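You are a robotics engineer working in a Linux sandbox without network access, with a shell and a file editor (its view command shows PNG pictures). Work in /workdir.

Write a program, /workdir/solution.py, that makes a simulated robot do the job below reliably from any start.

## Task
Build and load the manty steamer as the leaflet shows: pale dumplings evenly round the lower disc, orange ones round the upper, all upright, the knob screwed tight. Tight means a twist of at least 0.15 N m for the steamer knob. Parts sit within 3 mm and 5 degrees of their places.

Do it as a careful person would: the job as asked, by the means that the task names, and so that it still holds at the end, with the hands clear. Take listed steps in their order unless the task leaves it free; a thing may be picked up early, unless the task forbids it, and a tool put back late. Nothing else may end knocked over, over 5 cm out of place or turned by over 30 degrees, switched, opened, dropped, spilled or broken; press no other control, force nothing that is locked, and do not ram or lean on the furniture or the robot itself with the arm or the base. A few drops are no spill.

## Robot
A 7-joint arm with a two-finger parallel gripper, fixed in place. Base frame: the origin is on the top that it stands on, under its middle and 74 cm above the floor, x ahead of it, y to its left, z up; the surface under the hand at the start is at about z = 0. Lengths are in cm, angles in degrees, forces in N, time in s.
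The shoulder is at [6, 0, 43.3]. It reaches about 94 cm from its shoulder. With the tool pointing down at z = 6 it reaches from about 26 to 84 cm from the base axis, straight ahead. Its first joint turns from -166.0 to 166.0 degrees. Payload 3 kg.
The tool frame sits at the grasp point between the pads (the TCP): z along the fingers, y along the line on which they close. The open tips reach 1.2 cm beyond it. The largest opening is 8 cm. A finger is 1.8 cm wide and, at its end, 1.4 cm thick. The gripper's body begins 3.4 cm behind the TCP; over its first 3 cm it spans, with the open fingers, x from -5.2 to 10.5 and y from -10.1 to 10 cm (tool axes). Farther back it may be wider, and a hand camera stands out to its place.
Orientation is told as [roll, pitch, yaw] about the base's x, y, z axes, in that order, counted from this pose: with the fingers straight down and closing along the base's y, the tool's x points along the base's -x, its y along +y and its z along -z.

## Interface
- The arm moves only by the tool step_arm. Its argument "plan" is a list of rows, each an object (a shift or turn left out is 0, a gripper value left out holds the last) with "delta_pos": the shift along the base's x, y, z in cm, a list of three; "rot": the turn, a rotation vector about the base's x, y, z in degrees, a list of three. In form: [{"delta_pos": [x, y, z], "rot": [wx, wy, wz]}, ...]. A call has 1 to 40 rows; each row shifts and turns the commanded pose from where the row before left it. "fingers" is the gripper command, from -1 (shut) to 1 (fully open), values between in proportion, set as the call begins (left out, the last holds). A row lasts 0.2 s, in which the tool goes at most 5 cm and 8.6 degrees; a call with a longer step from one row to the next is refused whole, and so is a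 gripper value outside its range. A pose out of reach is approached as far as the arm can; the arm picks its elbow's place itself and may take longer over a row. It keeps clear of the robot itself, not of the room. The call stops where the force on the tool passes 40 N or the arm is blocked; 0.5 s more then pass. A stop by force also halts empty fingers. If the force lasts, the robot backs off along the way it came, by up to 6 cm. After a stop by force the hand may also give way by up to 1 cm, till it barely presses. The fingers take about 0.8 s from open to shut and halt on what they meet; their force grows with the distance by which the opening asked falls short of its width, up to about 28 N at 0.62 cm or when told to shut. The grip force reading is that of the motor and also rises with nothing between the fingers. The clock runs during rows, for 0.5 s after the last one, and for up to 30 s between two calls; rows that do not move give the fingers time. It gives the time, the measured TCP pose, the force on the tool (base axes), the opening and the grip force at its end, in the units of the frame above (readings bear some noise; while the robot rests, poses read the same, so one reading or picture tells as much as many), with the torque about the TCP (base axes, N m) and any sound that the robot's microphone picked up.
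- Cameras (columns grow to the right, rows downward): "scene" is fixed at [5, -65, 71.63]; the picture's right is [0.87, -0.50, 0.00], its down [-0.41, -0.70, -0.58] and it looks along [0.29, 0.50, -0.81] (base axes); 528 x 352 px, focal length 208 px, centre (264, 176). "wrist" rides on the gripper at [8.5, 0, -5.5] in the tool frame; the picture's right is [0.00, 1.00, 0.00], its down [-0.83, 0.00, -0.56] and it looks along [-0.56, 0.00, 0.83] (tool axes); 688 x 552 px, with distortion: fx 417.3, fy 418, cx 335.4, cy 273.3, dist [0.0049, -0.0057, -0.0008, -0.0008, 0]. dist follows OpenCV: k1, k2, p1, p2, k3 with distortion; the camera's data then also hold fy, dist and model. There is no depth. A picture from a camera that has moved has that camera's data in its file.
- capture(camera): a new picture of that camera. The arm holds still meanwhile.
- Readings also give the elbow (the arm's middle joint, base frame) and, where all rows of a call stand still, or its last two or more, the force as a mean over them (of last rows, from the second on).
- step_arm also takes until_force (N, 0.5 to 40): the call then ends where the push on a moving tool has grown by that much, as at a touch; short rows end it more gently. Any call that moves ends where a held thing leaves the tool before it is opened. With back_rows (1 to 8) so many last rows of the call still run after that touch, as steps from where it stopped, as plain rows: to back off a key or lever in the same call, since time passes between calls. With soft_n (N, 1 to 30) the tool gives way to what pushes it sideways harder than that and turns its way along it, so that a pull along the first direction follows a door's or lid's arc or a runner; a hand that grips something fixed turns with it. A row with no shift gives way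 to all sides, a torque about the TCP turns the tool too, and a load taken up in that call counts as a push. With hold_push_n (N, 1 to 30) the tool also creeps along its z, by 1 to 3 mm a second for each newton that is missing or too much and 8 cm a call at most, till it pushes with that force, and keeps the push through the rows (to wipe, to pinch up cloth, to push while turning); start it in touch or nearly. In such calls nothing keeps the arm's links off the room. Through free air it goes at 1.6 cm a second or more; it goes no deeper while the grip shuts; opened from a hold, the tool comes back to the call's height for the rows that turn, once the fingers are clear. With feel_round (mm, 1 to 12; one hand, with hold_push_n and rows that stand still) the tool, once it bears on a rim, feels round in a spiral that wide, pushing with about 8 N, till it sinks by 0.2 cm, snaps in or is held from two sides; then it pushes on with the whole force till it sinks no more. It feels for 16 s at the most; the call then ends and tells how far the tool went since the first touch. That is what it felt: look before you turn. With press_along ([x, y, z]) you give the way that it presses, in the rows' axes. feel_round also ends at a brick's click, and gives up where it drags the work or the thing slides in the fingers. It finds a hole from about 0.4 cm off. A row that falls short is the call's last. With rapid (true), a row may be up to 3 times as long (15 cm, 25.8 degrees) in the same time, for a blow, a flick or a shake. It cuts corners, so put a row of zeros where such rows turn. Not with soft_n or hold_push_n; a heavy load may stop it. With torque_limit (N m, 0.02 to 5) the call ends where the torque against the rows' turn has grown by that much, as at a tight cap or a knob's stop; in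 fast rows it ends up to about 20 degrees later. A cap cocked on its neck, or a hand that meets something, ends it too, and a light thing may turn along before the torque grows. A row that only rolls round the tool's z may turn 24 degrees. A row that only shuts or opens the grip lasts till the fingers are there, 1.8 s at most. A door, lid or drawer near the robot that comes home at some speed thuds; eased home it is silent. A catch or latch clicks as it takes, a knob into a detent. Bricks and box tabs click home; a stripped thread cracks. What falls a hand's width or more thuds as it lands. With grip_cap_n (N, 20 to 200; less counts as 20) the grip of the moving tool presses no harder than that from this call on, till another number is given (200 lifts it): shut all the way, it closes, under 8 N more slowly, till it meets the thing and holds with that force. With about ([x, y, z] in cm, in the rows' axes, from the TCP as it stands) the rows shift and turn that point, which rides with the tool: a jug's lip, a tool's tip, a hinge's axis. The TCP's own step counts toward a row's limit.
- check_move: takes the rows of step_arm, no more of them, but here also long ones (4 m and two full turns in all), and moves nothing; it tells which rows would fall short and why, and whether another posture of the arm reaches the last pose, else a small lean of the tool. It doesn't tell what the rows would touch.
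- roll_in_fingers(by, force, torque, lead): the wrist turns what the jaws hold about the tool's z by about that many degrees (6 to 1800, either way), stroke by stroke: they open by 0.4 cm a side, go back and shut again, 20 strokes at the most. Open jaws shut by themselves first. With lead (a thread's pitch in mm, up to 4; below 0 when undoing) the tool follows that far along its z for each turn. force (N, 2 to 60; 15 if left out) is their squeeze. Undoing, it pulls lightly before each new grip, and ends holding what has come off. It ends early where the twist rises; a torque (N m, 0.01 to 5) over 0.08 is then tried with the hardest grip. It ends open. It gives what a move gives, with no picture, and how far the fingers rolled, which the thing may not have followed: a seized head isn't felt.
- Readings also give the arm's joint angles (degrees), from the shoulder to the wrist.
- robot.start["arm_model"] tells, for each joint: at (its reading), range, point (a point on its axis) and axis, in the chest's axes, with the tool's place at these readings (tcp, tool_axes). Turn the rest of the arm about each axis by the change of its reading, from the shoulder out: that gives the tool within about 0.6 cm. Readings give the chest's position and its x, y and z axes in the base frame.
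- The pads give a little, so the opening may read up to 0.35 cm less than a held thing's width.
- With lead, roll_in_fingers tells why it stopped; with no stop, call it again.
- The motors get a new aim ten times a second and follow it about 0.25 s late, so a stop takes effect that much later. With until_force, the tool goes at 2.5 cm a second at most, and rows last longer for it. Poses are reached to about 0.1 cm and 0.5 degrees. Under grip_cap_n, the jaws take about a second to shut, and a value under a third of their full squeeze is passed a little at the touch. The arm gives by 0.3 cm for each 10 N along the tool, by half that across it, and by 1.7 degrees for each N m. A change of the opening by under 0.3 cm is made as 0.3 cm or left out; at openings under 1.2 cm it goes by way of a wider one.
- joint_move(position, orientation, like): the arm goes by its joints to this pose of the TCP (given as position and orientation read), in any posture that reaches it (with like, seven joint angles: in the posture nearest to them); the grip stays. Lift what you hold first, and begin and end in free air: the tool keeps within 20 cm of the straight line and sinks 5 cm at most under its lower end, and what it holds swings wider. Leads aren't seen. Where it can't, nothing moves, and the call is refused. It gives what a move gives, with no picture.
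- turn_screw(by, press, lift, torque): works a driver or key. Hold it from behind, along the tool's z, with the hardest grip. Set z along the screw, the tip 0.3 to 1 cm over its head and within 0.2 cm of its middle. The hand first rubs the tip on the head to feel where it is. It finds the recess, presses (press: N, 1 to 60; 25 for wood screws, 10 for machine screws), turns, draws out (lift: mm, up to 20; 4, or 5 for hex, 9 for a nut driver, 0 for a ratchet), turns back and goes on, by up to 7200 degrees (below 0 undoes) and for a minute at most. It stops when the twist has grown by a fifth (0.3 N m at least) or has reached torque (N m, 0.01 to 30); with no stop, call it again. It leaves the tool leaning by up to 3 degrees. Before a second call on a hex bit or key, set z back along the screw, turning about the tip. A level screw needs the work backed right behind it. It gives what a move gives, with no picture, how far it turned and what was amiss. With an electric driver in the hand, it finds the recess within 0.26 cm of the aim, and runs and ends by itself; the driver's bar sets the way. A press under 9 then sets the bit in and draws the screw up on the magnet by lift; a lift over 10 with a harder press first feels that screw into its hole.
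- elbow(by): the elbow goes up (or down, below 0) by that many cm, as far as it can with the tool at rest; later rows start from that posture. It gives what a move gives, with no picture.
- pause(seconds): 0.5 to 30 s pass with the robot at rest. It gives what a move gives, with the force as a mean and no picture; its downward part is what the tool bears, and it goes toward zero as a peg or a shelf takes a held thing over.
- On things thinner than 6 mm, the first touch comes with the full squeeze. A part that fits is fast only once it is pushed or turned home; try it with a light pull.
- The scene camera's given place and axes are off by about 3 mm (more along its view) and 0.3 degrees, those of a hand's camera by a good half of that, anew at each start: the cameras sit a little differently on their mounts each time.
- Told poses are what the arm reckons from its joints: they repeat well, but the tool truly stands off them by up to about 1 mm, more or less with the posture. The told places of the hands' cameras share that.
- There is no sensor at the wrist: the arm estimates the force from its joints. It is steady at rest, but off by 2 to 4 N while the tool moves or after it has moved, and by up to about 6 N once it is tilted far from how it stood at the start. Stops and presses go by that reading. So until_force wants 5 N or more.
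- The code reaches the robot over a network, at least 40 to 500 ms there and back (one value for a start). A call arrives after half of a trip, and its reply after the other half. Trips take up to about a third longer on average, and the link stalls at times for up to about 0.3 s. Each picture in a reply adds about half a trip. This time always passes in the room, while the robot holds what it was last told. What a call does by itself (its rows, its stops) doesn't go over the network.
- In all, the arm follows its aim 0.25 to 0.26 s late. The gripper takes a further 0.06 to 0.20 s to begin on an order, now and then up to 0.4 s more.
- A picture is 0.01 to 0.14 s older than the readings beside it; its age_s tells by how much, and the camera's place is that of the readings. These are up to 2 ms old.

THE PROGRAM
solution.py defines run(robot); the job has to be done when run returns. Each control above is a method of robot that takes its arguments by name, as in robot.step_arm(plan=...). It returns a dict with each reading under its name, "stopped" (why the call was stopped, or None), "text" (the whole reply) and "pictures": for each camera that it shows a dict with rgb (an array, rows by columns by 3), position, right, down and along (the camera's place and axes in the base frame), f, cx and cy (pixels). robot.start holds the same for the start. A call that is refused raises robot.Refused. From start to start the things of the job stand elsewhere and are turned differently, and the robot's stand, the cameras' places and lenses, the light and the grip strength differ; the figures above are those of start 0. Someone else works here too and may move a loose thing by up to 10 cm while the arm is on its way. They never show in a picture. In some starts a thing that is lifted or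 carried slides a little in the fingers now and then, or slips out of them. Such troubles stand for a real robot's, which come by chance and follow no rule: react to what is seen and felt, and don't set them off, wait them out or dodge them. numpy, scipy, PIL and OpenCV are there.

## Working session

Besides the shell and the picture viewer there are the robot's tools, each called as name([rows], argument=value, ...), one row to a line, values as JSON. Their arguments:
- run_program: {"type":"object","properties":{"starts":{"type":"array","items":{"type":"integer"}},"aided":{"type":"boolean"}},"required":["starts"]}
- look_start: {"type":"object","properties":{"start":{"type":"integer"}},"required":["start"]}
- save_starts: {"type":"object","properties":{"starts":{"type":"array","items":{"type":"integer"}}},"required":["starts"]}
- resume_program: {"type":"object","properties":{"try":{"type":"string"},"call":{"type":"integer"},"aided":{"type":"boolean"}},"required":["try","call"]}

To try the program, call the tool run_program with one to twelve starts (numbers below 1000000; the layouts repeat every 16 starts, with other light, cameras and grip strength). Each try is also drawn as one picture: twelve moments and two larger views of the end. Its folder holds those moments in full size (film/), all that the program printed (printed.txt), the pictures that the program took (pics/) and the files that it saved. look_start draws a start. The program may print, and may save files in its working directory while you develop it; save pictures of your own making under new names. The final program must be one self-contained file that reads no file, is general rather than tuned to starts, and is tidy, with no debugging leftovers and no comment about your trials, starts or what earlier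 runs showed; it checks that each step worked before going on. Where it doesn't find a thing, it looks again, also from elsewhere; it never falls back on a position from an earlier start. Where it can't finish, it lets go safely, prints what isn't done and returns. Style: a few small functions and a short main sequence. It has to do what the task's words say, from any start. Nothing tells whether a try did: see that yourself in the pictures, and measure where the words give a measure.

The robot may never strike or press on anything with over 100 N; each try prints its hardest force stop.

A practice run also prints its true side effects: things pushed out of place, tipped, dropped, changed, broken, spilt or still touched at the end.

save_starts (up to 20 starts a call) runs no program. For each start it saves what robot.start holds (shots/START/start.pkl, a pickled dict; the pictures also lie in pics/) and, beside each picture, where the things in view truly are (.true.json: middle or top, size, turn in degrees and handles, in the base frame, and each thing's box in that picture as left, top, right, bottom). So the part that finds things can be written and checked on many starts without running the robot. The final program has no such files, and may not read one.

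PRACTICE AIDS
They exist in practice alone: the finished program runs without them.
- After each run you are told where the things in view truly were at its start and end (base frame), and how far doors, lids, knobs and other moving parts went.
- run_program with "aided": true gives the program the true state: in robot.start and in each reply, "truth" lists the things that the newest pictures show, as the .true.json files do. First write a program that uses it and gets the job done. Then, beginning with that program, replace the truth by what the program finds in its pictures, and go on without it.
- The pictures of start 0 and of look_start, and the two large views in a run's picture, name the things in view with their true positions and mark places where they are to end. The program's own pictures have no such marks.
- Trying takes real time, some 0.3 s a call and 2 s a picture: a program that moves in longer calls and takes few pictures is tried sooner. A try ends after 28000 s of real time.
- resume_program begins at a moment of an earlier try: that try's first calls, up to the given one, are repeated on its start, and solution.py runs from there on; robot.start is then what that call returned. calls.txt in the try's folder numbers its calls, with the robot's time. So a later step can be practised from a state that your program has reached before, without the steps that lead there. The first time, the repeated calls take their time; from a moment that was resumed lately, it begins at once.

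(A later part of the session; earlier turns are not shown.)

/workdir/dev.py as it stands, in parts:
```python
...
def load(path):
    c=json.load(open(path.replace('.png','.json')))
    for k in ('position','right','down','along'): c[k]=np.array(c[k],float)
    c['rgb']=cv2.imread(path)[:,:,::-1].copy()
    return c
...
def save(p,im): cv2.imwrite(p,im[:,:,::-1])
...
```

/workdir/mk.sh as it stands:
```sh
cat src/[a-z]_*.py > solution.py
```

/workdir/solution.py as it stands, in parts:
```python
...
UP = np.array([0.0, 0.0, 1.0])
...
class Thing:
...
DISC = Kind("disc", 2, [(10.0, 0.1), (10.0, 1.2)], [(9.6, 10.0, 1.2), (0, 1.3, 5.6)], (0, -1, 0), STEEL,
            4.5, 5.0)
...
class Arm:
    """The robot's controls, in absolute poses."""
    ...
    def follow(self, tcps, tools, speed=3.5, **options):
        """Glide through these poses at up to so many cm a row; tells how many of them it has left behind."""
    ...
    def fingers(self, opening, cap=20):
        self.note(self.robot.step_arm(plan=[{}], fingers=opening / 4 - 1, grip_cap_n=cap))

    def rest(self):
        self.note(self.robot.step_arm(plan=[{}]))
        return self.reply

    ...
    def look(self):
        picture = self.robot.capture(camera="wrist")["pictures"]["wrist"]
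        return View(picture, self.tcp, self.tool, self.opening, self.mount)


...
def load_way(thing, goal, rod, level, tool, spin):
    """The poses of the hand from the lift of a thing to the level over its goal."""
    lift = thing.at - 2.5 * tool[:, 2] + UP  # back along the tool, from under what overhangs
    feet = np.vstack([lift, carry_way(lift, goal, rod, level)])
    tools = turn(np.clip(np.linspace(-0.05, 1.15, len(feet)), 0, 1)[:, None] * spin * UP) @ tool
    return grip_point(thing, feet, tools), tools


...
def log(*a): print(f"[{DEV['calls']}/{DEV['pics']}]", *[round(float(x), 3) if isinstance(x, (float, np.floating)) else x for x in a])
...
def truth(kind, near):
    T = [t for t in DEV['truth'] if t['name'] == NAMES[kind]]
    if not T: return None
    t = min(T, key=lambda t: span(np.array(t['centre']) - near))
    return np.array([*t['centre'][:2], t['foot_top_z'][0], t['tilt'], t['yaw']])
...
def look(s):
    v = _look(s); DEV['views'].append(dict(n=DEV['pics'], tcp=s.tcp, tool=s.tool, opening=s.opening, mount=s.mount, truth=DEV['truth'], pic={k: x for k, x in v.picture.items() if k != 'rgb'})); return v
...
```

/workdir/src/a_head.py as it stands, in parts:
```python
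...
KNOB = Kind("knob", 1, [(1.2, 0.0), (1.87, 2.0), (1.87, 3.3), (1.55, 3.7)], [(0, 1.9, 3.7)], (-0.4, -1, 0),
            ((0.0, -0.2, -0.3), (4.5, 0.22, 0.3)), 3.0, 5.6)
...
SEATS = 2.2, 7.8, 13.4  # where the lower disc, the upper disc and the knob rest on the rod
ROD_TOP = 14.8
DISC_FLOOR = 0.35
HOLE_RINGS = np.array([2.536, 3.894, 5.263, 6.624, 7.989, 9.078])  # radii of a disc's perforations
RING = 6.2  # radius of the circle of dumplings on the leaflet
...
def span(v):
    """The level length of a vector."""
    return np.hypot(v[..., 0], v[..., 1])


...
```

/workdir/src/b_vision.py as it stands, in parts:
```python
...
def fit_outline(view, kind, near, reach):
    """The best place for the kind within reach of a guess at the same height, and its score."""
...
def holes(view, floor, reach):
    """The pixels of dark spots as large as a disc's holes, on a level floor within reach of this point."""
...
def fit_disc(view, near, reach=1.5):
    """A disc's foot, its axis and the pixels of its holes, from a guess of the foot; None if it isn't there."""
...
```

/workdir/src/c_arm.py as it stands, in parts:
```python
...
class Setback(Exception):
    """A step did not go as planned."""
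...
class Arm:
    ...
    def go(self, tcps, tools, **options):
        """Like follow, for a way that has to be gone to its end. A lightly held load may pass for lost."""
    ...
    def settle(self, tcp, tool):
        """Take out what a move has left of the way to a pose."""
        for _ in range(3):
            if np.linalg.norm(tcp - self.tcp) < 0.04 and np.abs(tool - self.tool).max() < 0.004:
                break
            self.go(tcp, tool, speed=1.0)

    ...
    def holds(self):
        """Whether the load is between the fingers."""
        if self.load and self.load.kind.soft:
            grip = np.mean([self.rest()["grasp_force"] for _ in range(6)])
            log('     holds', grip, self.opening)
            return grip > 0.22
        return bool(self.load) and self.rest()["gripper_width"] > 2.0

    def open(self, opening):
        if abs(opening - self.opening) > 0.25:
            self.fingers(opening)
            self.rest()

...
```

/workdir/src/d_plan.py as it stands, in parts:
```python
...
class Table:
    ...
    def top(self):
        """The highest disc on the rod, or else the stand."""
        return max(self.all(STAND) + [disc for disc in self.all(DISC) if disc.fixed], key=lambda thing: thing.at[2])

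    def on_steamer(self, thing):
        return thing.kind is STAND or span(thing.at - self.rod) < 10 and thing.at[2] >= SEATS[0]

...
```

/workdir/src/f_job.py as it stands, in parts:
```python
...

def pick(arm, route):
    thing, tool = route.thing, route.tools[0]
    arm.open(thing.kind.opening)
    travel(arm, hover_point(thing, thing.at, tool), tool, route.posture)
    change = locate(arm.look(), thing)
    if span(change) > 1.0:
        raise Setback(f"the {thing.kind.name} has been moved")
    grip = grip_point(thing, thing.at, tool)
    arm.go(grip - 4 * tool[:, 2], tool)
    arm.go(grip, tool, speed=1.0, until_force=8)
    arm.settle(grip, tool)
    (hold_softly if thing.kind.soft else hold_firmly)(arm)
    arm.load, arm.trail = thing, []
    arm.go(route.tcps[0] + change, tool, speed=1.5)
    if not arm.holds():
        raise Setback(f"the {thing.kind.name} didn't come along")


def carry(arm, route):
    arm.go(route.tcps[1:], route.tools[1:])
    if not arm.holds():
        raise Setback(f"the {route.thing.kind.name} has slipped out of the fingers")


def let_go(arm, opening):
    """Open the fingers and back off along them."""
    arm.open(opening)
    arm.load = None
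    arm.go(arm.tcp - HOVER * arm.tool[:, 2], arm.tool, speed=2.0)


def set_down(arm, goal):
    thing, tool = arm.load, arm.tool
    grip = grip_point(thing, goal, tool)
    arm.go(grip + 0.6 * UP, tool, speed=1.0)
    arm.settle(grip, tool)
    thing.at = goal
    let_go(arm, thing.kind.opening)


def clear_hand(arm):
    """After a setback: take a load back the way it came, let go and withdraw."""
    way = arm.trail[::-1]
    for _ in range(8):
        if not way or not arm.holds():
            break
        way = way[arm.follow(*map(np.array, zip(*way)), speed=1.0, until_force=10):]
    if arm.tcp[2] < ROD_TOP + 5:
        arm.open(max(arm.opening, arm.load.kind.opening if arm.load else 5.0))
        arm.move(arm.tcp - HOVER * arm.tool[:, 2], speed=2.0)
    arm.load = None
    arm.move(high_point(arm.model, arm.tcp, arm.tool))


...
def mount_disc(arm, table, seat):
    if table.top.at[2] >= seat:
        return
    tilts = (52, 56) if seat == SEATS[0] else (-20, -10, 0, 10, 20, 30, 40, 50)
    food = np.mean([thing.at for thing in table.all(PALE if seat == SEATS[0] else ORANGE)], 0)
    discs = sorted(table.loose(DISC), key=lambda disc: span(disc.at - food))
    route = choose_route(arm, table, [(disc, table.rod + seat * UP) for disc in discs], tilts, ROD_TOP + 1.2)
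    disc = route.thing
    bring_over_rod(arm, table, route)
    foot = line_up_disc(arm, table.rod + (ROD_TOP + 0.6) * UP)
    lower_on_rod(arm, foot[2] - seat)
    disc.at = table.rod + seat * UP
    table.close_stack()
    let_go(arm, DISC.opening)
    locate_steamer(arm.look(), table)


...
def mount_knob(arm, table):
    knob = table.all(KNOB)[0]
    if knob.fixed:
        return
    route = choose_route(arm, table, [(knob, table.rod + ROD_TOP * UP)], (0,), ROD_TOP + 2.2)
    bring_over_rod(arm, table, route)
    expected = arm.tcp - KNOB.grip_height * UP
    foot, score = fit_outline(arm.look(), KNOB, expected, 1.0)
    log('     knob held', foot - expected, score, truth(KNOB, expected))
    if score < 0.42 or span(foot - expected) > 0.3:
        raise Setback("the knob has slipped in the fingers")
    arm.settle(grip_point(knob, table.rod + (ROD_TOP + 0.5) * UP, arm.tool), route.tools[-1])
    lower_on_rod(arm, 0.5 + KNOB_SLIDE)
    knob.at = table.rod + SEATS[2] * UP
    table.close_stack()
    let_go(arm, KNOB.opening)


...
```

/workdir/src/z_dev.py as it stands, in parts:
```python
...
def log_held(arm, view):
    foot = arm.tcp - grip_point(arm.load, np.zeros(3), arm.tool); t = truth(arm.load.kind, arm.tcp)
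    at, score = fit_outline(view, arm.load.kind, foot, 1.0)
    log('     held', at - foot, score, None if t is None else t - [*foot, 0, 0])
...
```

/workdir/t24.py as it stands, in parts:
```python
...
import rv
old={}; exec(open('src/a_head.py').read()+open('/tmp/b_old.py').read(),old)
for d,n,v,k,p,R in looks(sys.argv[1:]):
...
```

```bash
cd /workdir && cat exp6.py; cat exp7.py | head -40; grep -v "^$" runs/036_start0/printed.txt | awk -F'[[/]' '($2>=318 && $2<=345)' | cut -c1-220; sed -n 330,339p runs/036_start0/calls.txt; grep -v "^$" runs/027_start13/printed.txt | awk -F'[[/]' '($2>=402 && $2<=425)' | cut -c1-220; sed -n 412,421p runs/027_start13/calls.txt
```

```text
def _run(robot):
    arm, table = Arm(robot), Table()
    rod = arm.tcp * [1, 1, 0]
    table.things = [Thing(STAND, rod, True), Thing(DISC, rod + SEATS[0] * UP, True), Thing(DISC, rod + SEATS[1] * UP, True), Thing(KNOB, rod + SEATS[2] * UP, True)]
    let_go(arm, KNOB.opening)
    calibrate_saved(arm)
    tighten_knob(arm, table)
def calibrate_saved(arm):
    import glob
    best = None
    for f in glob.glob('/workdir/runs/027_start*/views.pkl'):
        v = pickle.load(open(f, 'rb'))
        for w in v[20:]:
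            if np.linalg.norm(w['tcp'] - (arm.tcp - 6 * UP)) < 1.0: best = w['mount']
    log('mount', best)
    if best is not None: arm.mount = best
def _run(robot):
    arm, table = Arm(robot), Table()
    views = survey(arm, table); table.make_maps(views); calibrate(arm, table)
    rng = np.random.default_rng(int(arm.tcp[0] * 1000) % 1000)
    def cmd(w, cap=20):
        arm.note(robot.r.step_arm(plan=[{}], fingers=w / 4 - 1, grip_cap_n=cap)); return (arm.opening, arm.reply['grasp_force'])
    def rest():
        arm.note(robot.r.step_arm(plan=[{}])); return (arm.opening, arm.reply['grasp_force'])
    V = dict(a=(5.22, .21, 20), b=(5.22, .16, 20), c=(5.22, .21, 200), d=(5.33, .21, 20), e=(5.41, .21, 20), f=(5.33, .16, 20))
    for thing in table.all(PALE) + table.all(ORANGE):
        if not 24 < span(thing.at) < 82: continue
        route = next(plan_routes(arm.model, table, thing, thing.at + [.1, 0, 0], (-20, -10, 0, 10, 20, 30, 40), 5), None)
        if route is None: continue
        tool0 = route.tools[0]
        try:
            arm.open(6.2)
            travel(arm, hover_point(thing, thing.at, tool0), tool0, route.posture)
            need, events = True, 0
            for k in np.concatenate([rng.permutation(list(V)) for _ in range(5)]):
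                if need:
                    arm.go(hover_point(thing, thing.at, tool0), tool0)
                    locate(arm.look(), thing)
                tool = turn(rng.uniform(-8, 8) * UP) @ tool0
                grip = grip_point(thing, thing.at, tool) + rng.normal(0, .03, 3)
                arm.follow([grip], [tool], speed=1.5)
                brim, less, cap = V[k]
                r = [cmd(brim, cap)]
                for _ in range(2):
                    before = arm.opening
                    r.append(cmd(before - less, cap))
                    need = r[-1][1] > 3 or r[-1][0] < before - .42
                    if need: break
                    r.append(rest())
                    need = r[-1][1] > 3 or r[-1][0] < before - .42
                    if need: break
                r.append(cmd(6.2 if need else 5.9))
                log('TRY', k, thing.kind.name[:4], int(need), *r)
                events += need
            arm.go(hover_point(thing, thing.at, tool0), tool0)
            log('EVENTS', thing.kind.name, thing.at, events)
[318/36] route disc [ 80.38 -30.99   0.  ] [ 52.82 -18.65   7.8 ] t50 h-142>-105 l20 c8 0.0
[321/37]   seen disc 1.0 [ 52.89 -18.67   2.18] err [-0.01  0.03 -0.02] [   0. -117.]
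[327/38]   seen disc 1.0 [ 79.84 -30.98   0.02] err [-0.06  0.02  0.02] [  0. -45.]
[337/38]       > step_arm stopped in row 7: the held thing left the tool; the commanded pose is now the measured one []
[338/38] SETBACK stopped in row 7: the held thing left the tool; the commanded pose is now the measured one
330 523.0 s step_arm
331 524.3 s step_arm
332 525.6 s step_arm
333 526.9 s step_arm
334 527.8 s step_arm
335 529.7 s step_arm
336 530.5 s step_arm
337 532.7 s step_arm
338 533.6 s step_arm
339 534.4 s step_arm
[402/53] route disc [ 82.59 -34.04   0.  ] [ 56.48 -17.87   7.8 ] t50 h-165>-105 l20 c9 0.0
[405/54]   seen disc 1.0 [ 56.52 -17.84   2.21] err [-0.08  0.06  0.01] [  0. -98.]
[411/55]   seen disc 1.0 [ 82.69 -34.08   0.02] err [-0.01  0.02  0.02] [  0. -44.]
[419/55]       > step_arm stopped in row 6: the held thing left the tool; the commanded pose is now the measured one []
[420/55] SETBACK stopped in row 6: the held thing left the tool; the commanded pose is now the measured one
412 606.8 s step_arm
413 609.4 s step_arm
414 610.5 s step_arm
415 611.8 s step_arm
416 613.0 s step_arm
417 614.2 s step_arm
418 614.9 s step_arm
419 616.7 s step_arm
420 617.4 s step_arm
421 618.2 s step_arm
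```

```bash
cd /workdir && cat > exp8.py <<'EOF'
def _run(robot):
    arm = Arm(robot)
    disc = Thing(DISC, np.array([78.64, -27.22, 0])); arm.load = disc
    rod = np.array([54.66, -17.22, 0])
    tcps, tools = load_way(disc, rod + 7.8 * UP, rod, 16, arm.tool, 30)
    way = list(zip(np.vstack([np.linspace(arm.tcp, tcps[1], 5)[1:], tcps[2::2], tcps[-1]]), [arm.tool] * 4 + list(tools[2::2]) + [tools[-1]]))
    for tcp, tool in way:
        arm.follow([tcp], [tool], speed=1.5)
        arm.look()
        t = truth(DISC, arm.tcp)
        log(arm.reply['clock'], arm.tcp, t[:3] - arm.tcp, t[3:], arm.opening, arm.reply['grasp_force'], arm.reply['contact_force'], np.int32(arm.q))
EOF
cat src/[a-z]_*.py exp8.py > solution.py
```

```text
(no output)
```

resume_program(try="038_start27", call=332, aided=true)

```text
start 27: the program ran to its end; ended at 607 s after 30 calls; force stops 0; side effects: none; picture: runs/039_start27/film.png
truly, at the start (base frame, cm): steamer stand middle [54.7, -17.1, 7.4], turned -34.0 degrees; steamer disc middle [37.5, 1.6, 2.8], turned -68.0 degrees; meat dumpling middle [18.4, -18.7, 3.1], turned -57.0 degrees; meat dumpling middle [22.9, -26.0, 3.1], turned -7.0 degrees; meat dumpling middle [27.9, -33.1, 3.1], turned 43.0 degrees; meat dumpling middle [26.7, -18.4, 3.1], turned 93.0 degrees; meat dumpling middle [31.3, -25.8, 3.1], turned 143.0 degrees; steamer disc middle [78.7, -27.2, 2.8], turned -36.0 degrees; pumpkin dumpling middle [57.7, -40.3, 2.8], turned -51.0 degrees; pumpkin dumpling middle [62.9, -47.2, 2.8], turned -1.0 degrees; pumpkin dumpling middle [68.6, -53.8, 2.8], turned 49.0 degrees; pumpkin dumpling middle [66.0, -39.3, 2.8], turned 99.0 degrees; pumpkin dumpling middle [71.3, -46.1, 2.8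], turned 149.0 degrees; steamer knob middle [41.8, -36.8, 1.9], turned -78.0 degrees; steamer leaflet middle [78.6, 5.1, 13.3], turned -45.0 degrees
truly, at the end (base frame, cm): steamer stand middle [52.8, -16.2, 7.4], turned -34.0 degrees; steamer disc middle [52.8, -16.2, 5.0], turned -97.0 degrees; meat dumpling middle [56.6, -16.9, 4.4], turned -40.0 degrees; meat dumpling middle [52.7, -22.4, 4.4], turned -22.0 degrees; meat dumpling middle [47.4, -18.2, 4.4], turned -12.0 degrees; meat dumpling middle [56.6, -11.4, 4.4], turned 176.0 degrees; meat dumpling middle [49.8, -11.3, 4.4], turned -169.0 degrees; steamer disc middle [63.0, -20.7, 6.5], turned -7.0 degrees; pumpkin dumpling middle [57.7, -40.3, 2.8], turned -51.0 degrees; pumpkin dumpling middle [62.9, -47.2, 2.8], turned -1.0 degrees; pumpkin dumpling middle [68.6, -53.8, 2.8], turned 49.0 degrees; pumpkin dumpling middle [66.0, -39.3, 2.8], turned 99.0 degrees; pumpkin dumpling middle [71.3, -46.1, 2.8], turned 149.0 degrees; steamer knob middle [41.8, -36.8, 1.9], turned -78.0 degrees; steamer leaflet middle [78.6, 5.1, 13.3], turned -45.0 degrees; meat dumpling board middle [25.9, -24.0, 0.6], turned -57.0 degrees
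```

```bash
cd /workdir && grep -v "^$" runs/039_start27/printed.txt | cut -c1-220
```

```text
[2/1] 574.1 [ 77.32 -28.55  10.5 ] [ 0.48  0.55 -7.  ] [  0. -26.] 2.38 24.3 [-2.0, -1.3, -3.6] [-38  67  13  68  53  47  62]
[4/2] 576.7 [ 77.23 -28.55  13.75] [ 0.47  0.55 -7.05] [  0. -26.] 2.38 24.4 [-1.4, 0.7, -2.7] [-39  62  13  72  53  48  63]
[6/3] 579.2 [ 77.32 -28.54  17.17] [ 0.48  0.54 -6.97] [  0. -26.] 2.38 23.9 [-0.2, -1.8, -3.1] [-39  58  13  75  53  49  65]
[8/4] 581.7 [ 77.28 -28.59  20.57] [ 0.52  0.49 -7.07] [  0. -26.] 2.38 24.4 [-1.7, -1.4, -3.9] [-39  54  13  77  52  50  67]
[10/5] 583.8 [ 76.14 -28.06  20.46] [ 0.46  0.56 -7.06] [  0. -24.] 2.38 24.1 [-1.9, -1.4, -3.8] [-40  53  13  80  52  51  65]
[12/6] 586.1 [ 73.9  -26.89  20.51] [ 0.5   0.59 -7.11] [  0. -21.] 2.38 23.2 [-0.3, -0.4, -2.2] [-41  49  14  85  52  52  61]
[14/7] 588.4 [ 71.65 -25.73  20.47] [ 0.35  0.63 -7.07] [  0. -17.] 2.38 24.4 [-2.6, -2.6, -2.7] [-42  47  14  90  51  54  58]
[16/8] 590.9 [ 69.34 -24.59  20.55] [ 0.36  0.59 -7.05] [  0. -14.] 2.38 24.1 [-2.9, -2.2, -2.8] [-43  44  14  94  51  55  54]
[18/9] 593.2 [ 67.13 -23.46  20.41] [ 0.37  0.66 -7.01] [  0. -10.] 2.38 24.2 [-2.3, -1.0, -3.2] [-44  42  14  98  50  57  51]
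[20/10] 595.5 [ 64.77 -22.32  20.58] [ 0.33  0.62 -7.08] [ 0. -7.] 2.38 24.0 [-2.2, -1.3, -2.3] [-46  39  16 103  48  57  49]
[21/10]       > step_arm stopped in row 5: the held thing left the tool; the commanded pose is now the measured one [] [62.68, -21.14, 20.54]
[22/11] TILTED steamer disc [63.0, -20.7, 6.5] 24
[22/11] 597.6 [ 62.68 -21.14  20.54] [  0.32   0.44 -21.54] [24. -7.] 0.0 19.2 [-2.9, -0.7, 0.5] [-46  36  15 107  47  58  46]
[24/12] 599.9 [ 60.3  -20.12  20.51] [  2.7   -0.58 -21.31] [24. -7.] 0.0 19.0 [-1.9, -2.0, 0.4] [-47  34  15 110  46  60  43]
[26/13] 602.2 [ 58.06 -18.93  20.53] [  4.94  -1.77 -21.33] [24. -7.] 0.0 18.7 [-1.7, -0.6, 1.4] [-47  32  15 114  45  62  41]
[28/14] 604.7 [ 55.82 -17.73  20.49] [ -3.02   1.53 -18.29] [  0. -97.] 0.0 18.8 [-1.4, -1.1, 0.6] [-47  29  15 118  45  61  39]
[30/15] 606.8 [ 54.64 -17.22  20.48] [ -1.84   1.02 -18.28] [  0. -97.] 0.0 18.6 [-1.9, -1.6, 0.6] [-48  27  15 121  46  60  38]
```

```bash
cd /workdir && cat > exp9.py <<'EOF'
def _run(robot):
    arm = Arm(robot)
    disc = Thing(DISC, np.array([78.64, -27.22, 0])); arm.load = disc
    def st(tag, look=True):
        if look: arm.look()
        t = truth(DISC, arm.tcp)
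        log(tag, arm.reply['clock'], arm.tcp, t[:3] - arm.tcp, t[3:], arm.opening, arm.reply['grasp_force'], arm.reply['contact_force'], arm.reply['moment'])
    st('start')
    arm.fingers(0, cap=200); st('shut', False)
    arm.rest(); st('rest')
    tool = arm.tool
    for p in np.linspace(arm.tcp, arm.tcp - 2.5 * tool[:, 2] + UP, 6)[1:]:
        arm.follow([p], [tool], speed=1.5); st('lift')
    arm.follow([arm.tcp + 3 * UP], [tool], speed=1.5); st('up')
EOF
cat src/[a-z]_*.py exp9.py > solution.py; ls runs/039_start27/pics | head
```

```text
381_wrist.json
381_wrist.png
383_wrist.json
383_wrist.png
385_wrist.json
385_wrist.png
387_wrist.json
387_wrist.png
389_wrist.json
389_wrist.png
```

resume_program(try="038_start27", call=328, aided=true)

```text
start 27: the program ran to its end; ended at 581 s after 16 calls; force stops 0; side effects: mt tier is still touched; picture: runs/040_start27/film.png
truly, at the start (base frame, cm): steamer stand middle [54.7, -17.1, 7.4], turned -34.0 degrees; steamer disc middle [37.5, 1.6, 2.8], turned -68.0 degrees; meat dumpling middle [18.4, -18.7, 3.1], turned -57.0 degrees; meat dumpling middle [22.9, -26.0, 3.1], turned -7.0 degrees; meat dumpling middle [27.9, -33.1, 3.1], turned 43.0 degrees; meat dumpling middle [26.7, -18.4, 3.1], turned 93.0 degrees; meat dumpling middle [31.3, -25.8, 3.1], turned 143.0 degrees; steamer disc middle [78.7, -27.2, 2.8], turned -36.0 degrees; pumpkin dumpling middle [57.7, -40.3, 2.8], turned -51.0 degrees; pumpkin dumpling middle [62.9, -47.2, 2.8], turned -1.0 degrees; pumpkin dumpling middle [68.6, -53.8, 2.8], turned 49.0 degrees; pumpkin dumpling middle [66.0, -39.3, 2.8], turned 99.0 degrees; pumpkin dumpling middle [71.3, -46.1, 2.8], turned 149.0 degrees; steamer knob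 middle [41.8, -36.8, 1.9], turned -78.0 degrees; steamer leaflet middle [78.6, 5.1, 13.3], turned -45.0 degrees
truly, at the end (base frame, cm): steamer stand middle [54.7, -17.1, 7.4], turned -34.0 degrees; steamer disc middle [54.7, -17.1, 5.0], turned -97.0 degrees; meat dumpling middle [60.5, -19.2, 4.4], turned -35.0 degrees; meat dumpling middle [54.5, -23.3, 4.4], turned -22.0 degrees; meat dumpling middle [48.8, -18.9, 4.4], turned -9.0 degrees; meat dumpling middle [58.5, -12.3, 4.4], turned 176.0 degrees; meat dumpling middle [51.2, -12.1, 4.4], turned -171.0 degrees; steamer disc middle [77.3, -28.5, 6.7], turned -35.0 degrees; pumpkin dumpling middle [57.7, -40.3, 2.8], turned -51.0 degrees; pumpkin dumpling middle [62.9, -47.2, 2.8], turned -1.0 degrees; pumpkin dumpling middle [68.6, -53.8, 2.8], turned 49.0 degrees; pumpkin dumpling middle [66.0, -39.3, 2.8], turned 99.0 degrees; pumpkin dumpling middle [71.3, -46.1, 2.8], turned 149.0 degrees; steamer knob middle [41.8, -36.8, 1.9], turned -78.0 degrees; pumpkin dumpling board middle [65.7, -44.9, 0.6], turned -51.0 degrees; steamer leaflet middle [78.6, 5.1, 13.3], turned -45.0 degrees
```

```bash
cd /workdir && grep -v "^$" runs/040_start27/printed.txt | cut -c1-220; python -c "
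from PIL import Image; import glob
a=sorted(glob.glob('runs/040_start27/pics/*wrist.png')); b=sorted(glob.glob('runs/039_start27/pics/*wrist.png')); print(a,b)
ims=[Image.open(f).convert('RGB') for f in (a[1],a[-1],b[1],b[9])]
W=Image.new('RGB',(688*2,552*2))
for i,m in enumerate(ims): W.paste(m,(688*(i%2),552*(i//2)))
W.save('v/c.png')"
```

```text
[1/1] start 565.4 [ 78.6  -27.21   4.46] [ 0.1   0.01 -4.46] [  0. -36.] 5.0 0.1 [-2.5, -2.0, -0.1] [0.22, -0.22, 0.01]
[2/1] shut 567.3 [ 78.6  -27.22   4.46] [ 0.1   0.02 -4.46] [  0. -36.] 2.57 23.8 [-1.7, -2.2, 0.0] [0.3, -0.26, 0.0]
[4/2] rest 568.4 [ 78.61 -27.22   4.46] [-0.01  0.12 -4.46] [  0. -36.] 2.54 23.8 [-1.7, -2.4, 0.1] [0.18, -0.21, 0.08]
[6/3] lift 570.2 [ 78.33 -27.51   4.86] [ 0.07  0.11 -4.46] [  0. -36.] 2.54 24.3 [-0.6, -1.3, -3.2] [0.1, 0.06, -0.09]
[8/4] lift 572.1 [ 78.05 -27.8    5.61] [ 0.05  0.1  -4.51] [  0. -36.] 2.54 24.1 [-1.8, -0.5, -3.6] [0.09, 0.08, -0.27]
[10/5] lift 574.1 [ 77.86 -28.01   6.2 ] [-0.06  0.11 -6.2 ] [  0. -36.] 2.54 23.7 [-2.2, -0.3, 0.7] [0.22, 0.04, -0.13]
[12/6] lift 576.0 [ 77.44 -28.26   6.26] [-0.04  0.06 -6.16] [  0. -35.] 2.54 24.2 [-0.6, -0.2, -1.9] [0.04, 0.12, -0.05]
[14/7] lift 577.9 [ 77.3  -28.57   7.2 ] [ 0.    0.07 -6.2 ] [  0. -35.] 2.54 24.0 [-1.6, -2.5, -3.0] [0.18, 0.05, -0.18]
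[16/8] up 580.5 [ 77.27 -28.59  10.17] [ 0.03  0.09 -6.27] [  0. -35.] 2.54 24.0 [-1.1, -1.6, -3.8] [0.23, -0.1, -0.08]
['runs/040_start27/pics/376_wrist.png', 'runs/040_start27/pics/379_wrist.png', 'runs/040_start27/pics/381_wrist.png', 'runs/040_start27/pics/383_wrist.png', 'runs/040_start27/pics/385_wrist.png', 'runs/040_start27/pics/387_wrist.png', 'runs/040_start27/pics/389_wrist.png', 'runs/040_start27/pics/391_wrist.png'] ['runs/039_start27/pics/381_wrist.png', 'runs/039_start27/pics/383_wrist.png', 'runs/039_start27/pics/385_wrist.png', 'runs/039_start27/pics/387_wrist.png', 'runs/039_start27/pics/389_wrist.png', 'runs/039_start27/pics/392_wrist.png', 'runs/039_start27/pics/394_wrist.png', 'runs/039_start27/pics/396_wrist.png', 'runs/039_start27/pics/398_wrist.png', 'runs/039_start27/pics/400_wrist.png', 'runs/039_start27/pics/402_wrist.png', 'runs/039_start27/pics/404_wrist.png', 'runs/039_start27/pics/406_wrist.png', 'runs/039_start27/pics/408_wrist.png', 'runs/039_start27/pics/410_wrist.png']
```

```bash
cd /workdir && cat > exp8.py <<'EOF'
def _run(robot):
    arm = Arm(robot)
    disc = Thing(DISC, arm.tcp * [1, 1, 0]); arm.load = disc
    def st(tag, look=True):
        if look: arm.look()
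        t = truth(DISC, arm.tcp)
        log(tag, arm.reply['clock'], arm.tcp, t[:3] - arm.tcp, t[3:], arm.opening, arm.reply['grasp_force'], arm.reply['contact_force'], arm.reply['moment'])
    st('start')
    for _ in range(8):
        arm.follow([arm.tcp + 1.6 * UP], [arm.tool], speed=1.5); st('up')
EOF
cat src/[a-z]_*.py exp8.py > solution.py
```

```text
(no output)
```

resume_program(try="036_start0", call=336, aided=true)

```text
start 0: the program ran to its end; ended at 545 s after 17 calls; force stops 0; side effects: none; picture: runs/041_start0/film.png
truly, at the start (base frame, cm): steamer stand middle [52.9, -18.7, 7.4], turned -27.0 degrees; steamer disc middle [38.3, 6.9, 2.8], turned -72.0 degrees; meat dumpling middle [17.0, -15.6, 3.1], turned -44.0 degrees; meat dumpling middle [23.1, -21.7, 3.1], turned 6.0 degrees; meat dumpling middle [29.6, -27.4, 3.1], turned 56.0 degrees; meat dumpling middle [25.0, -13.4, 3.1], turned 106.0 degrees; meat dumpling middle [31.2, -19.5, 3.1], turned 156.0 degrees; steamer disc middle [79.9, -31.0, 2.8], turned -45.0 degrees; pumpkin dumpling middle [56.1, -44.0, 2.8], turned -34.0 degrees; pumpkin dumpling middle [63.1, -49.0, 2.8], turned 16.0 degrees; pumpkin dumpling middle [70.5, -53.6, 2.8], turned 66.0 degrees; pumpkin dumpling middle [63.7, -40.5, 2.8], turned 116.0 degrees; pumpkin dumpling middle [70.8, -45.5, 2.8], turned 166.0 degrees; steamer knob middle [41.6, -31.3, 1.9], turned -28.0 degrees; steamer leaflet middle [81.9, -0.2, 13.3], turned -47.0 degrees
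truly, at the end (base frame, cm): steamer stand middle [52.9, -18.7, 7.4], turned -27.0 degrees; steamer disc middle [52.9, -18.7, 5.0], turned -117.0 degrees; meat dumpling middle [58.7, -20.9, 4.4], turned -13.0 degrees; meat dumpling middle [56.8, -13.9, 4.4], turned 96.0 degrees; meat dumpling middle [49.6, -13.4, 4.4], turned 79.0 degrees; meat dumpling middle [52.5, -24.8, 4.4], turned 54.0 degrees; meat dumpling middle [46.8, -20.2, 4.4], turned 37.0 degrees; steamer disc middle [78.5, -32.3, 2.8], turned -43.0 degrees; pumpkin dumpling middle [56.1, -44.0, 2.8], turned -34.0 degrees; pumpkin dumpling middle [63.1, -49.0, 2.8], turned 16.0 degrees; pumpkin dumpling middle [70.5, -53.6, 2.8], turned 66.0 degrees; pumpkin dumpling middle [63.7, -40.5, 2.8], turned 116.0 degrees; pumpkin dumpling middle [70.8, -45.5, 2.8], turned 166.0 degrees; steamer knob middle [41.6, -31.3, 1.9], turned -28.0 degrees; pumpkin dumpling board middle [65.2, -46.0, 0.6], turned -34.0 degrees; steamer leaflet middle [81.9, -0.2, 13.3], turned -47.0 degrees
```

```bash
cd /workdir && grep -v "^$" runs/041_start0/printed.txt | cut -c1-220
```

```text
[1/1] start 530.5 [ 78.4  -32.16   7.07] [ 0.   -0.04 -4.57] [  0. -45.] 2.56 28.2 [-0.2, -1.6, -0.2] [0.02, 0.2, -0.1]
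[3/2] up 532.4 [ 78.38 -32.12   8.68] [ 0.02  0.02 -4.58] [  0. -45.] 2.56 28.1 [0.3, -0.7, 1.1] [-0.09, 0.34, -0.08]
[5/3] up 534.1 [ 78.39 -32.17  10.26] [ 0.01 -0.03 -4.66] [  0. -45.] 2.56 27.8 [-0.2, -1.2, -1.5] [0.11, 0.06, -0.05]
[6/3]       > step_arm stopped in row 4: the held thing left the tool; the commanded pose is now the measured one [] [78.36, -32.17, 11.9]
[7/4] up 535.8 [ 78.36 -32.17  11.9 ] [  0.14  -0.13 -11.9 ] [  0. -43.] 0.0 22.2 [0.8, -0.4, 3.5] [-0.16, 0.28, 0.03]
[9/5] up 537.6 [ 78.37 -32.21  13.47] [  0.13  -0.09 -13.47] [  0. -43.] 0.0 21.2 [0.7, 0.1, 3.2] [-0.09, 0.2, -0.19]
[11/6] up 539.3 [ 78.38 -32.2   15.08] [  0.12  -0.1  -15.08] [  0. -43.] 0.0 22.3 [1.3, -0.6, 2.7] [-0.02, 0.27, 0.05]
[13/7] up 541.1 [ 78.37 -32.16  16.66] [  0.13  -0.14 -16.66] [  0. -43.] 0.0 21.7 [0.7, 0.5, 3.3] [-0.05, 0.36, -0.18]
[15/8] up 543.0 [ 78.34 -32.13  18.28] [  0.16  -0.17 -18.28] [  0. -43.] 0.0 22.2 [1.5, -0.5, 2.3] [-0.05, 0.2, -0.03]
[17/9] up 544.7 [ 78.36 -32.14  19.92] [  0.14  -0.16 -19.92] [  0. -43.] 0.0 22.3 [0.8, -1.3, 2.1] [0.09, 0.28, 0.11]
```

```bash
cd /workdir && for f in runs/02[2-7]_*/printed.txt runs/03[68]_*/printed.txt; do n=$(grep -c "^\[.*route " $f); echo "$f routes=$n: $(grep SETBACK $f | sed 's/.*SETBACK //; s/; the comm.*//; s/ dumpling//' | cut -c1-50 | sort | uniq -c | tr '\n' ';' | sed 's/  */ /g')"; done | cut -c6-230
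```

```text
022_start10/printed.txt routes=24:  1 the arm fell short; 1 the orange is not where it was; 2 there is no way to bring the knob;
022_start13/printed.txt routes=17:  1 stopped in row 4: the held thing left the tool; 1 stopped in row 9: the held thing left the tool; 2 the knob won't go down the rod;
022_start2/printed.txt routes=11:  1 stopped in row 6: the held thing left the tool; 3 the arm fell short;
022_start7/printed.txt routes=9:  4 the pale is not where it was;
023_start13/printed.txt routes=0: 
023_start2/printed.txt routes=0: 
023_start6/printed.txt routes=0: 
023_start7/printed.txt routes=0: 
024_start2/printed.txt routes=0:  3 the arm fell short; 1 the pale is not where it was;
024_start6/printed.txt routes=0:  1 stopped in row 3: the force on the tool passed its; 1 stopped in row 3: the held thing left the tool; 1 stopped in row 4: the force on the tool passed its; 5 the arm fell short;
025_start10/printed.txt routes=0: 
025_start2/printed.txt routes=0: 
025_start7/printed.txt routes=0: 
026_start10/printed.txt routes=0: 
026_start2/printed.txt routes=0: 
027_start10/printed.txt routes=18:  5 the arm fell short; 2 the disc is not where it was; 1 the fingers began to press;
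027_start13/printed.txt routes=17:  1 stopped in row 6: the held thing left the tool; 1 the pale is not where it was;
027_start2/printed.txt routes=16: 
027_start7/printed.txt routes=16:  1 the fingers began to press;
036_start0/printed.txt routes=16:  1 stopped in row 7: the held thing left the tool;
036_start1/printed.txt routes=20:  12 a knob is nowhere to be seen; 1 the knob isn't on the rod; 1 the pale is not where it was;
036_start3/printed.txt routes=13: 
036_start4/printed.txt routes=14:  1 the fingers began to press;
036_start5/printed.txt routes=18:  2 the fingers began to press; 1 the knob won't go down the rod;
036_start6/printed.txt routes=15:  1 the pale is not where it was;
036_start8/printed.txt routes=19:  1 the orange didn't come along;
036_start9/printed.txt routes=17:  1 the pale didn't come along; 1 the pale is not where it was;
038_start17/printed.txt routes=15:  1 the fingers began to press;
038_start26/printed.txt routes=19:  2 the fingers began to press; 1 the orange is not where it was;
038_start27/printed.txt routes=7:  1 stopped in row 15: the held thing left the tool; 13 the disc is not where it was;
038_start28/printed.txt routes=17:  4 the fingers began to press;
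038_start30/printed.txt routes=29:  1 the oranges won't stay in their places; 2 the pale didn't come along;
038_start31/printed.txt routes=15: 
```

```bash
cd /workdir && cat > t40.py <<'EOF'
import glob,re,numpy as np
S={}
for f in glob.glob('runs/03[68]_*/printed.txt'):
    L=[l for l in open(f).read().split('\n') if l.strip()]
    last=None; disc=np.zeros(2)
    for l in L:
        if ' route ' in l: last='hover'
        m=re.search(r'seen (\w+).* ([\d.]+) \[(.*?)\] err \[(.*?)\]',l)
        if not m: continue
        e=np.array(m.group(4).split(),float)[:2]
        if m.group(1)=='disc': disc=e; last='above'; continue
        if m.group(1) in('pale','orange') and float(m.group(2))>.45:
            S.setdefault((m.group(1),last),[]).append(e-(disc if last=='above' else 0))
for k,v in S.items():
    r=np.hypot(*np.array(v).T); print(k,len(r),np.percentile(r,[50,75,90,97,100]).round(2))
EOF
python t40.py
```

```text
('pale', 'hover') 79 [0.08 0.12 0.14 0.21 0.23]
('pale', 'above') 240 [0.06 0.08 0.11 0.12 0.14]
('orange', 'hover') 104 [0.11 0.15 0.19 0.22 0.25]
('orange', 'above') 361 [0.1  0.13 0.17 0.22 0.42]
```

View /workdir/runs/038_start30/film.png

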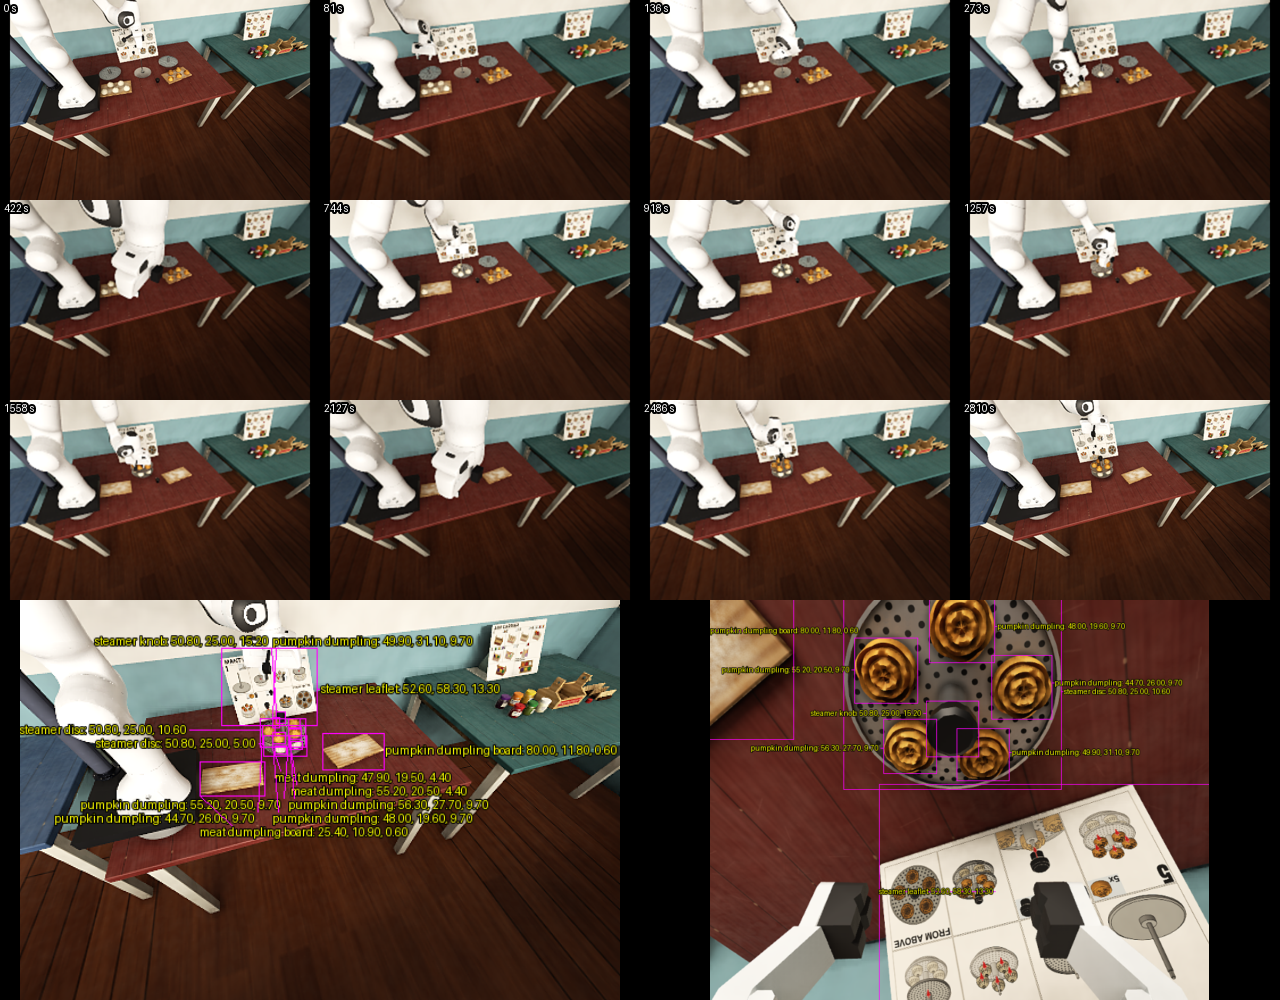

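```bash
cd /workdir && ls v | head -40; ls start0 start0/pics; ls shots | head -3; cat shots/0/pics/000_scene.true.json 2>/dev/null | head -c 1500
```

```text
a.png
b.png
c.png
d.png
room.png
sc0.png
sc1.png
surv.png
start0:
pics

start0/pics:
000_scene.json
000_scene.png
000_wrist.json
000_wrist.png
0
1
10
{"time_s": 0.0, "things": [{"name": "steamer stand", "centre": [52.9, -18.7, 7.4], "size": [16.0, 16.0, 14.8], "yaw": -27.0, "tilt": 0, "foot_top_z": [0.0, 14.8], "box": [286, 127, 322, 166]}, {"name": "steamer disc", "centre": [38.3, 6.9, 2.8], "size": [20.0, 20.0, 5.6], "yaw": -72.0, "tilt": 0, "foot_top_z": [0.0, 5.6], "box": [229, 115, 270, 144]}, {"name": "meat dumpling", "centre": [17.0, -15.6, 3.1], "size": [5.1, 5.1, 3.7], "yaw": -44.0, "tilt": 0, "foot_top_z": [1.2, 4.9], "box": [222, 171, 235, 183]}, {"name": "meat dumpling", "centre": [23.1, -21.7, 3.1], "size": [5.1, 5.1, 3.7], "yaw": 6.0, "tilt": 0, "foot_top_z": [1.2, 4.9], "box": [242, 175, 255, 188]}, {"name": "meat dumpling", "centre": [29.6, -27.4, 3.1], "size": [5.1, 5.1, 3.7], "yaw": 56.0, "tilt": 0, "foot_top_z": [1.2, 4.9], "box": [264, 179, 277, 191]}, {"name": "meat dumpling", "centre": [25.0, -13.4, 3.1], "size": [5.1, 5.1, 3.7], "yaw": 106.0, "tilt": 0, "foot_top_z": [1.2, 4.9], "box": [237, 160, 250, 171]}, {"name": "meat dumpling", "centre": [31.2, -19.5, 3.1], "size": [5.1, 5.1, 3.7], "yaw": 156.0, "tilt": 0, "foot_top_z": [1.2, 4.9], "box": [257, 164, 270, 175]}, {"name": "steamer disc", "centre": [79.9, -31.0, 2.8], "size": [20.0, 20.0, 5.6], "yaw": -45.0, "tilt": 0, "foot_top_z": [0.0, 5.6], "box": [345, 131, 391, 164]}, {"name": "pumpkin dumpling", "centre": [56.1, -44.0, 2.8], "size": [5.1, 5.1, 3.2], "yaw": -34.0, "tilt": 0, "foot_top_z": [1.2, 4.4], "box": [343, 180, 358, 194]}, {"name":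 "p
```

```bash
cd /workdir && cp -r src src_038 && python - <<'EOF'
import re
p='src/f_job.py'; s=open(p).read()
s=s.replace('''def carry(arm, route):
    arm.go(route.tcps[1:], route.tools[1:])
    if not arm.holds():
        raise Setback(f"the {route.thing.kind.name} has slipped out of the fingers")
''','''def carry(arm, route):
    arm.go(route.tcps[1:], route.tools[1:])
    if not arm.holds():
        raise Setback(f"the {route.thing.kind.name} has slipped out of the fingers")


def see_load(arm):
    """The foot and the axis of the disc or knob in the fingers, which has to sit as it was gripped."""
    view, expected = arm.look(), arm.tcp - arm.load.kind.grip_height * UP
    if arm.load.kind is DISC:
        foot, axis, _ = fit_disc(view, expected) or (None, None, None)
        log('in hand', None if foot is None else foot - expected, axis, truth(DISC, expected))
        firm = foot is not None and np.linalg.norm(foot - expected) < 0.8 and span(axis) < 0.07
    else:
        (foot, score), axis = fit_outline(view, KNOB, expected, 1.0), UP
        log('     knob held', foot - expected, score, truth(KNOB, expected))
        firm = score > 0.42 and span(foot - expected) < 0.3
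    if not firm:
        raise Setback(f"the {arm.load.kind.name} has slid in the fingers")
    return foot, axis
''')
s=s.replace('''    pick(arm, route)
    carry(arm, route)


def line_up_disc(arm, over):
    """Bring the held disc's foot to this place, level, by its holes."""
    for _ in range(5):
        expected = arm.tcp - DISC.grip_height * UP
        foot, axis, _ = fit_disc(arm.look(), expected) or (None, None, None)
        log('in hand', None if foot is None else foot - over, axis, truth(DISC, expected))
        if foot is None or np.linalg.norm(foot - expected) > 0.8 or span(axis) > 0.07:
            break
        if span(foot - over) < 0.07 and span(axis) < 0.015:
            return foot
        levelled = Rotation.align_vectors(UP, axis)[0].as_matrix()
        arm.settle(over + levelled @ (arm.tcp - foot), levelled @ arm.tool)
    raise Setback("the disc has slipped in the fingers")
''','''    pick(arm, route)
    arm.go(route.tcps[1], route.tools[1])
    see_load(arm)
    carry(arm, route)


def line_up_disc(arm, over):
    """Bring the held disc's foot to this place, level, by its holes."""
    for _ in range(5):
        foot, axis = see_load(arm)
        if span(foot - over) < 0.07 and abs(foot[2] - over[2]) < 0.3 and span(axis) < 0.015:
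            return foot
        levelled = Rotation.align_vectors(UP, axis)[0].as_matrix()
        arm.settle(over + levelled @ (arm.tcp - foot), levelled @ arm.tool)
    raise Setback("the disc won't line up with the rod")
''')
s=s.replace("for disc in discs], tilts, ROD_TOP + 1.2)","for disc in discs], tilts, OVER_ROD)")
s=s.replace("(0,), ROD_TOP + 2.2)","(0,), OVER_ROD)")
s=s.replace('''    expected = arm.tcp - KNOB.grip_height * UP
    foot, score = fit_outline(arm.look(), KNOB, expected, 1.0)
    log('     knob held', foot - expected, score, truth(KNOB, expected))
    if score < 0.42 or span(foot - expected) > 0.3:
        raise Setback("the knob has slipped in the fingers")
''','''    see_load(arm)
''')
s=s.replace('''        raise Setback(f"the {thing.kind.name} didn't come along")
''','''        raise Setback(f"the {thing.kind.name} didn't come along")
    return change
''')
s=s.replace('''def pick(arm, route):
''','''def pick(arm, route):
    """Grip and lift the route's thing; tells how far off its known place a close look found it."""
''')
s=s.replace('''        pick(arm, route)
        carry(arm, route)
        view = arm.look()
        log_held(arm, view)
        seen = fit_disc(view, table.top.at)
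        set_down(arm, route.goal + (seen[0] - table.top.at if seen else 0) * np.array([1, 1, 0]))
''','''        change = pick(arm, route)
        goal = route.goal + change / 2 * table.on_steamer(route.thing)  # its middle lies between the two sightings
        carry(arm, route)
        view = arm.look()
        log_held(arm, view)
        seen = fit_disc(view, table.top.at)
        set_down(arm, goal + (seen[0] - table.top.at if seen else 0) * np.array([1, 1, 0]))
''')
s=s.replace('''        way = way[arm.follow(*map(np.array, zip(*way)), speed=1.0, until_force=10):]
''','''        way = way[arm.follow(*map(np.array, zip(*way)), speed=1.0, until_force=10):]
        if "left the tool" not in (arm.reply["stopped"] or ""):
            break
''')
open(p,'w').write(s)
p='src/a_head.py'; s=open(p).read()
s=s.replace("ROD_TOP = 14.8\n","ROD_TOP = 14.8\nOVER_ROD = 17.6  # a part carried at this level clears the rod even if it slides to the fingertips\n")
open(p,'w').write(s)
EOF
sh mk.sh; cat dry.py | head -50; grep -n "left the tool" -r src | head
```

```text
import pickle, glob, time, sys, json
exec(''.join(open(f).read() for f in sorted(glob.glob('src/[a-z]_*.py'))))
N = {v: k for k, v in NAMES.items()}
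OUT = []
def log(*a):
    if a[0] == 'route': OUT.append(f"{a[1][:2]}{'*%.0f,%.0f' % tuple(a[3][:2]) if a[3][2] == 0 else ''}:{a[4].replace(' ', '')}{'/%s' % a[5] if a[5] else ''}")
    if a[0] == 'no route': OUT.append(f"NO-{a[1][:2]}")
class FakeArm:
    def __init__(s, d): s.model = Kinematics(d); s.tcp = np.zeros(3); s.tool = DOWN; s.load = None
    def __getattr__(s, n): return lambda *a, **k: None
def nothing(*a, **k): return None
view_from_above = locate_steamer = locate = carry = lower_on_rod = let_go = travel = fit_disc = log_held = nothing
def in_reach(arm, route): return True
def pick(arm, route): arm.load = route.thing
def set_down(arm, goal): arm.load.at = goal
def line_up_disc(arm, over): return over
def layout(s):
    d = pickle.load(open(f'shots/{s % 16}/start.pkl', 'rb'))
    things = json.load(open(f'shots/{s % 16}/pics/000_scene.true.json'))['things']
    T = Table(); T.things = [Thing(N[t['name']], np.array([*t['centre'][:2], t['foot_top_z'][0]])) for t in things if t['name'] in N]
    if s >= 16:
        rng = np.random.default_rng(s); c = T.rod.copy(); R = turn(rng.uniform(-8, 8) * UP); sh = np.r_[rng.uniform(-1, 3), rng.uniform(-3, 3), 0]
        for t in T.things: t.at = c + R @ (t.at - c) + sh
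    T.room = np.full(CELLS.shape[:2], 99.)
    outlines = np.vstack([thing.at + circles(thing.kind.profile, 30) for thing in T.things])
    among = Delaunay(outlines[:, :2]).find_simplex(CELLS[..., :2]) >= 0
    T.top_room = distance_transform_edt(among & (T.room_among_things(T.all(PALE) + T.all(ORANGE)) > 4))
    return d, T
if __name__ == '__main__':
    for s in map(int, sys.argv[1:]):
        d, T = layout(s); arm = FakeArm(d); t0 = time.time(); OUT.clear()
        T.phase = bearing(T.rod - arm.model.shoulder)
        try:
            for _, step, *details in STEPS[:-1]: step(arm, T, *details)
        except Setback as e: OUT.append(f'FAIL {e}')
        print(s, len(T.things), ' '.join(OUT), f'{time.time() - t0:.0f}s', flush=True)
src/c_arm.py:102:            if not (stopped and "left the tool" in stopped and self.holds()):
src/f_job.py:100:        if "left the tool" not in (arm.reply["stopped"] or ""):
```

```bash
cd /workdir && cat runs/0*/printed.txt | grep -o "> [a-z_]* [^\[]*" | sed 's/row [0-9]*/row N/; s/[0-9.]* N/X N/' | cut -c1-150 | sort | uniq -c | sort -rn | head -20
```

```text
    350 > roll_in_fingersX None 
    295 > step_armX None 
    287 > step_arm stopped in rowX N: the held thing left the tool; the commanded pose is now the measured one 
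     64 > step_arm stopped in rowX N: the force on the tool changed by as much as was asked; the commanded pose now lies on the row's line, as far along as th
     38 > roll_in_fingers the twist at the wrist rose to the torque asked for 
      9 > step_arm stopped in rowX N: it sank and bears again, or is held from two sides; the commanded pose is now the measured one 
      9 > joint_moveX None 
      4 > roll_in_fingers the force on the tool passed its limit at X N (the readings are from after the stop); the commanded pose is now the measured one 
      3 > roll_in_fingers the jaws are shut, and hold nothing 
      2 > roll_in_fingers the grip shut on nothing 
      1 > would fall short: rowX N, 19, 20, 21, 22 (row 18: the arm would meet the robot's body; short by 1.3 cm and 7.0 degrees; another posture of the arm r
      1 > would fall short: rowX N, 19, 20, 21, 22 (row 18: the arm would meet the robot's body; short by 0.7 cm and 4.0 degrees; another posture of the arm r
      1 > would fall short: rowX N, 19, 20 (row 18: the arm would meet the robot's body; short by 2.0 cm and 10.0 degrees; another posture of the arm reaches 
      1 > step_arm stopped in rowX N: the force on the tool passed its limit at 42 N (the readings are from after the stop); the commanded pose is now the mea
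      1 > step_arm stopped in rowX N: the force on the tool passed its limit at 41 N (the readings are from after the stop); the commanded pose is now the mea
      1 > step_arm stopped in rowX N: the force on the tool passed its limit at 40 N (the readings are from after the stop); the commanded pose is now the mea
      1 > roll_in_fingers the arm was blocked; the commanded pose is now the measured one 
```

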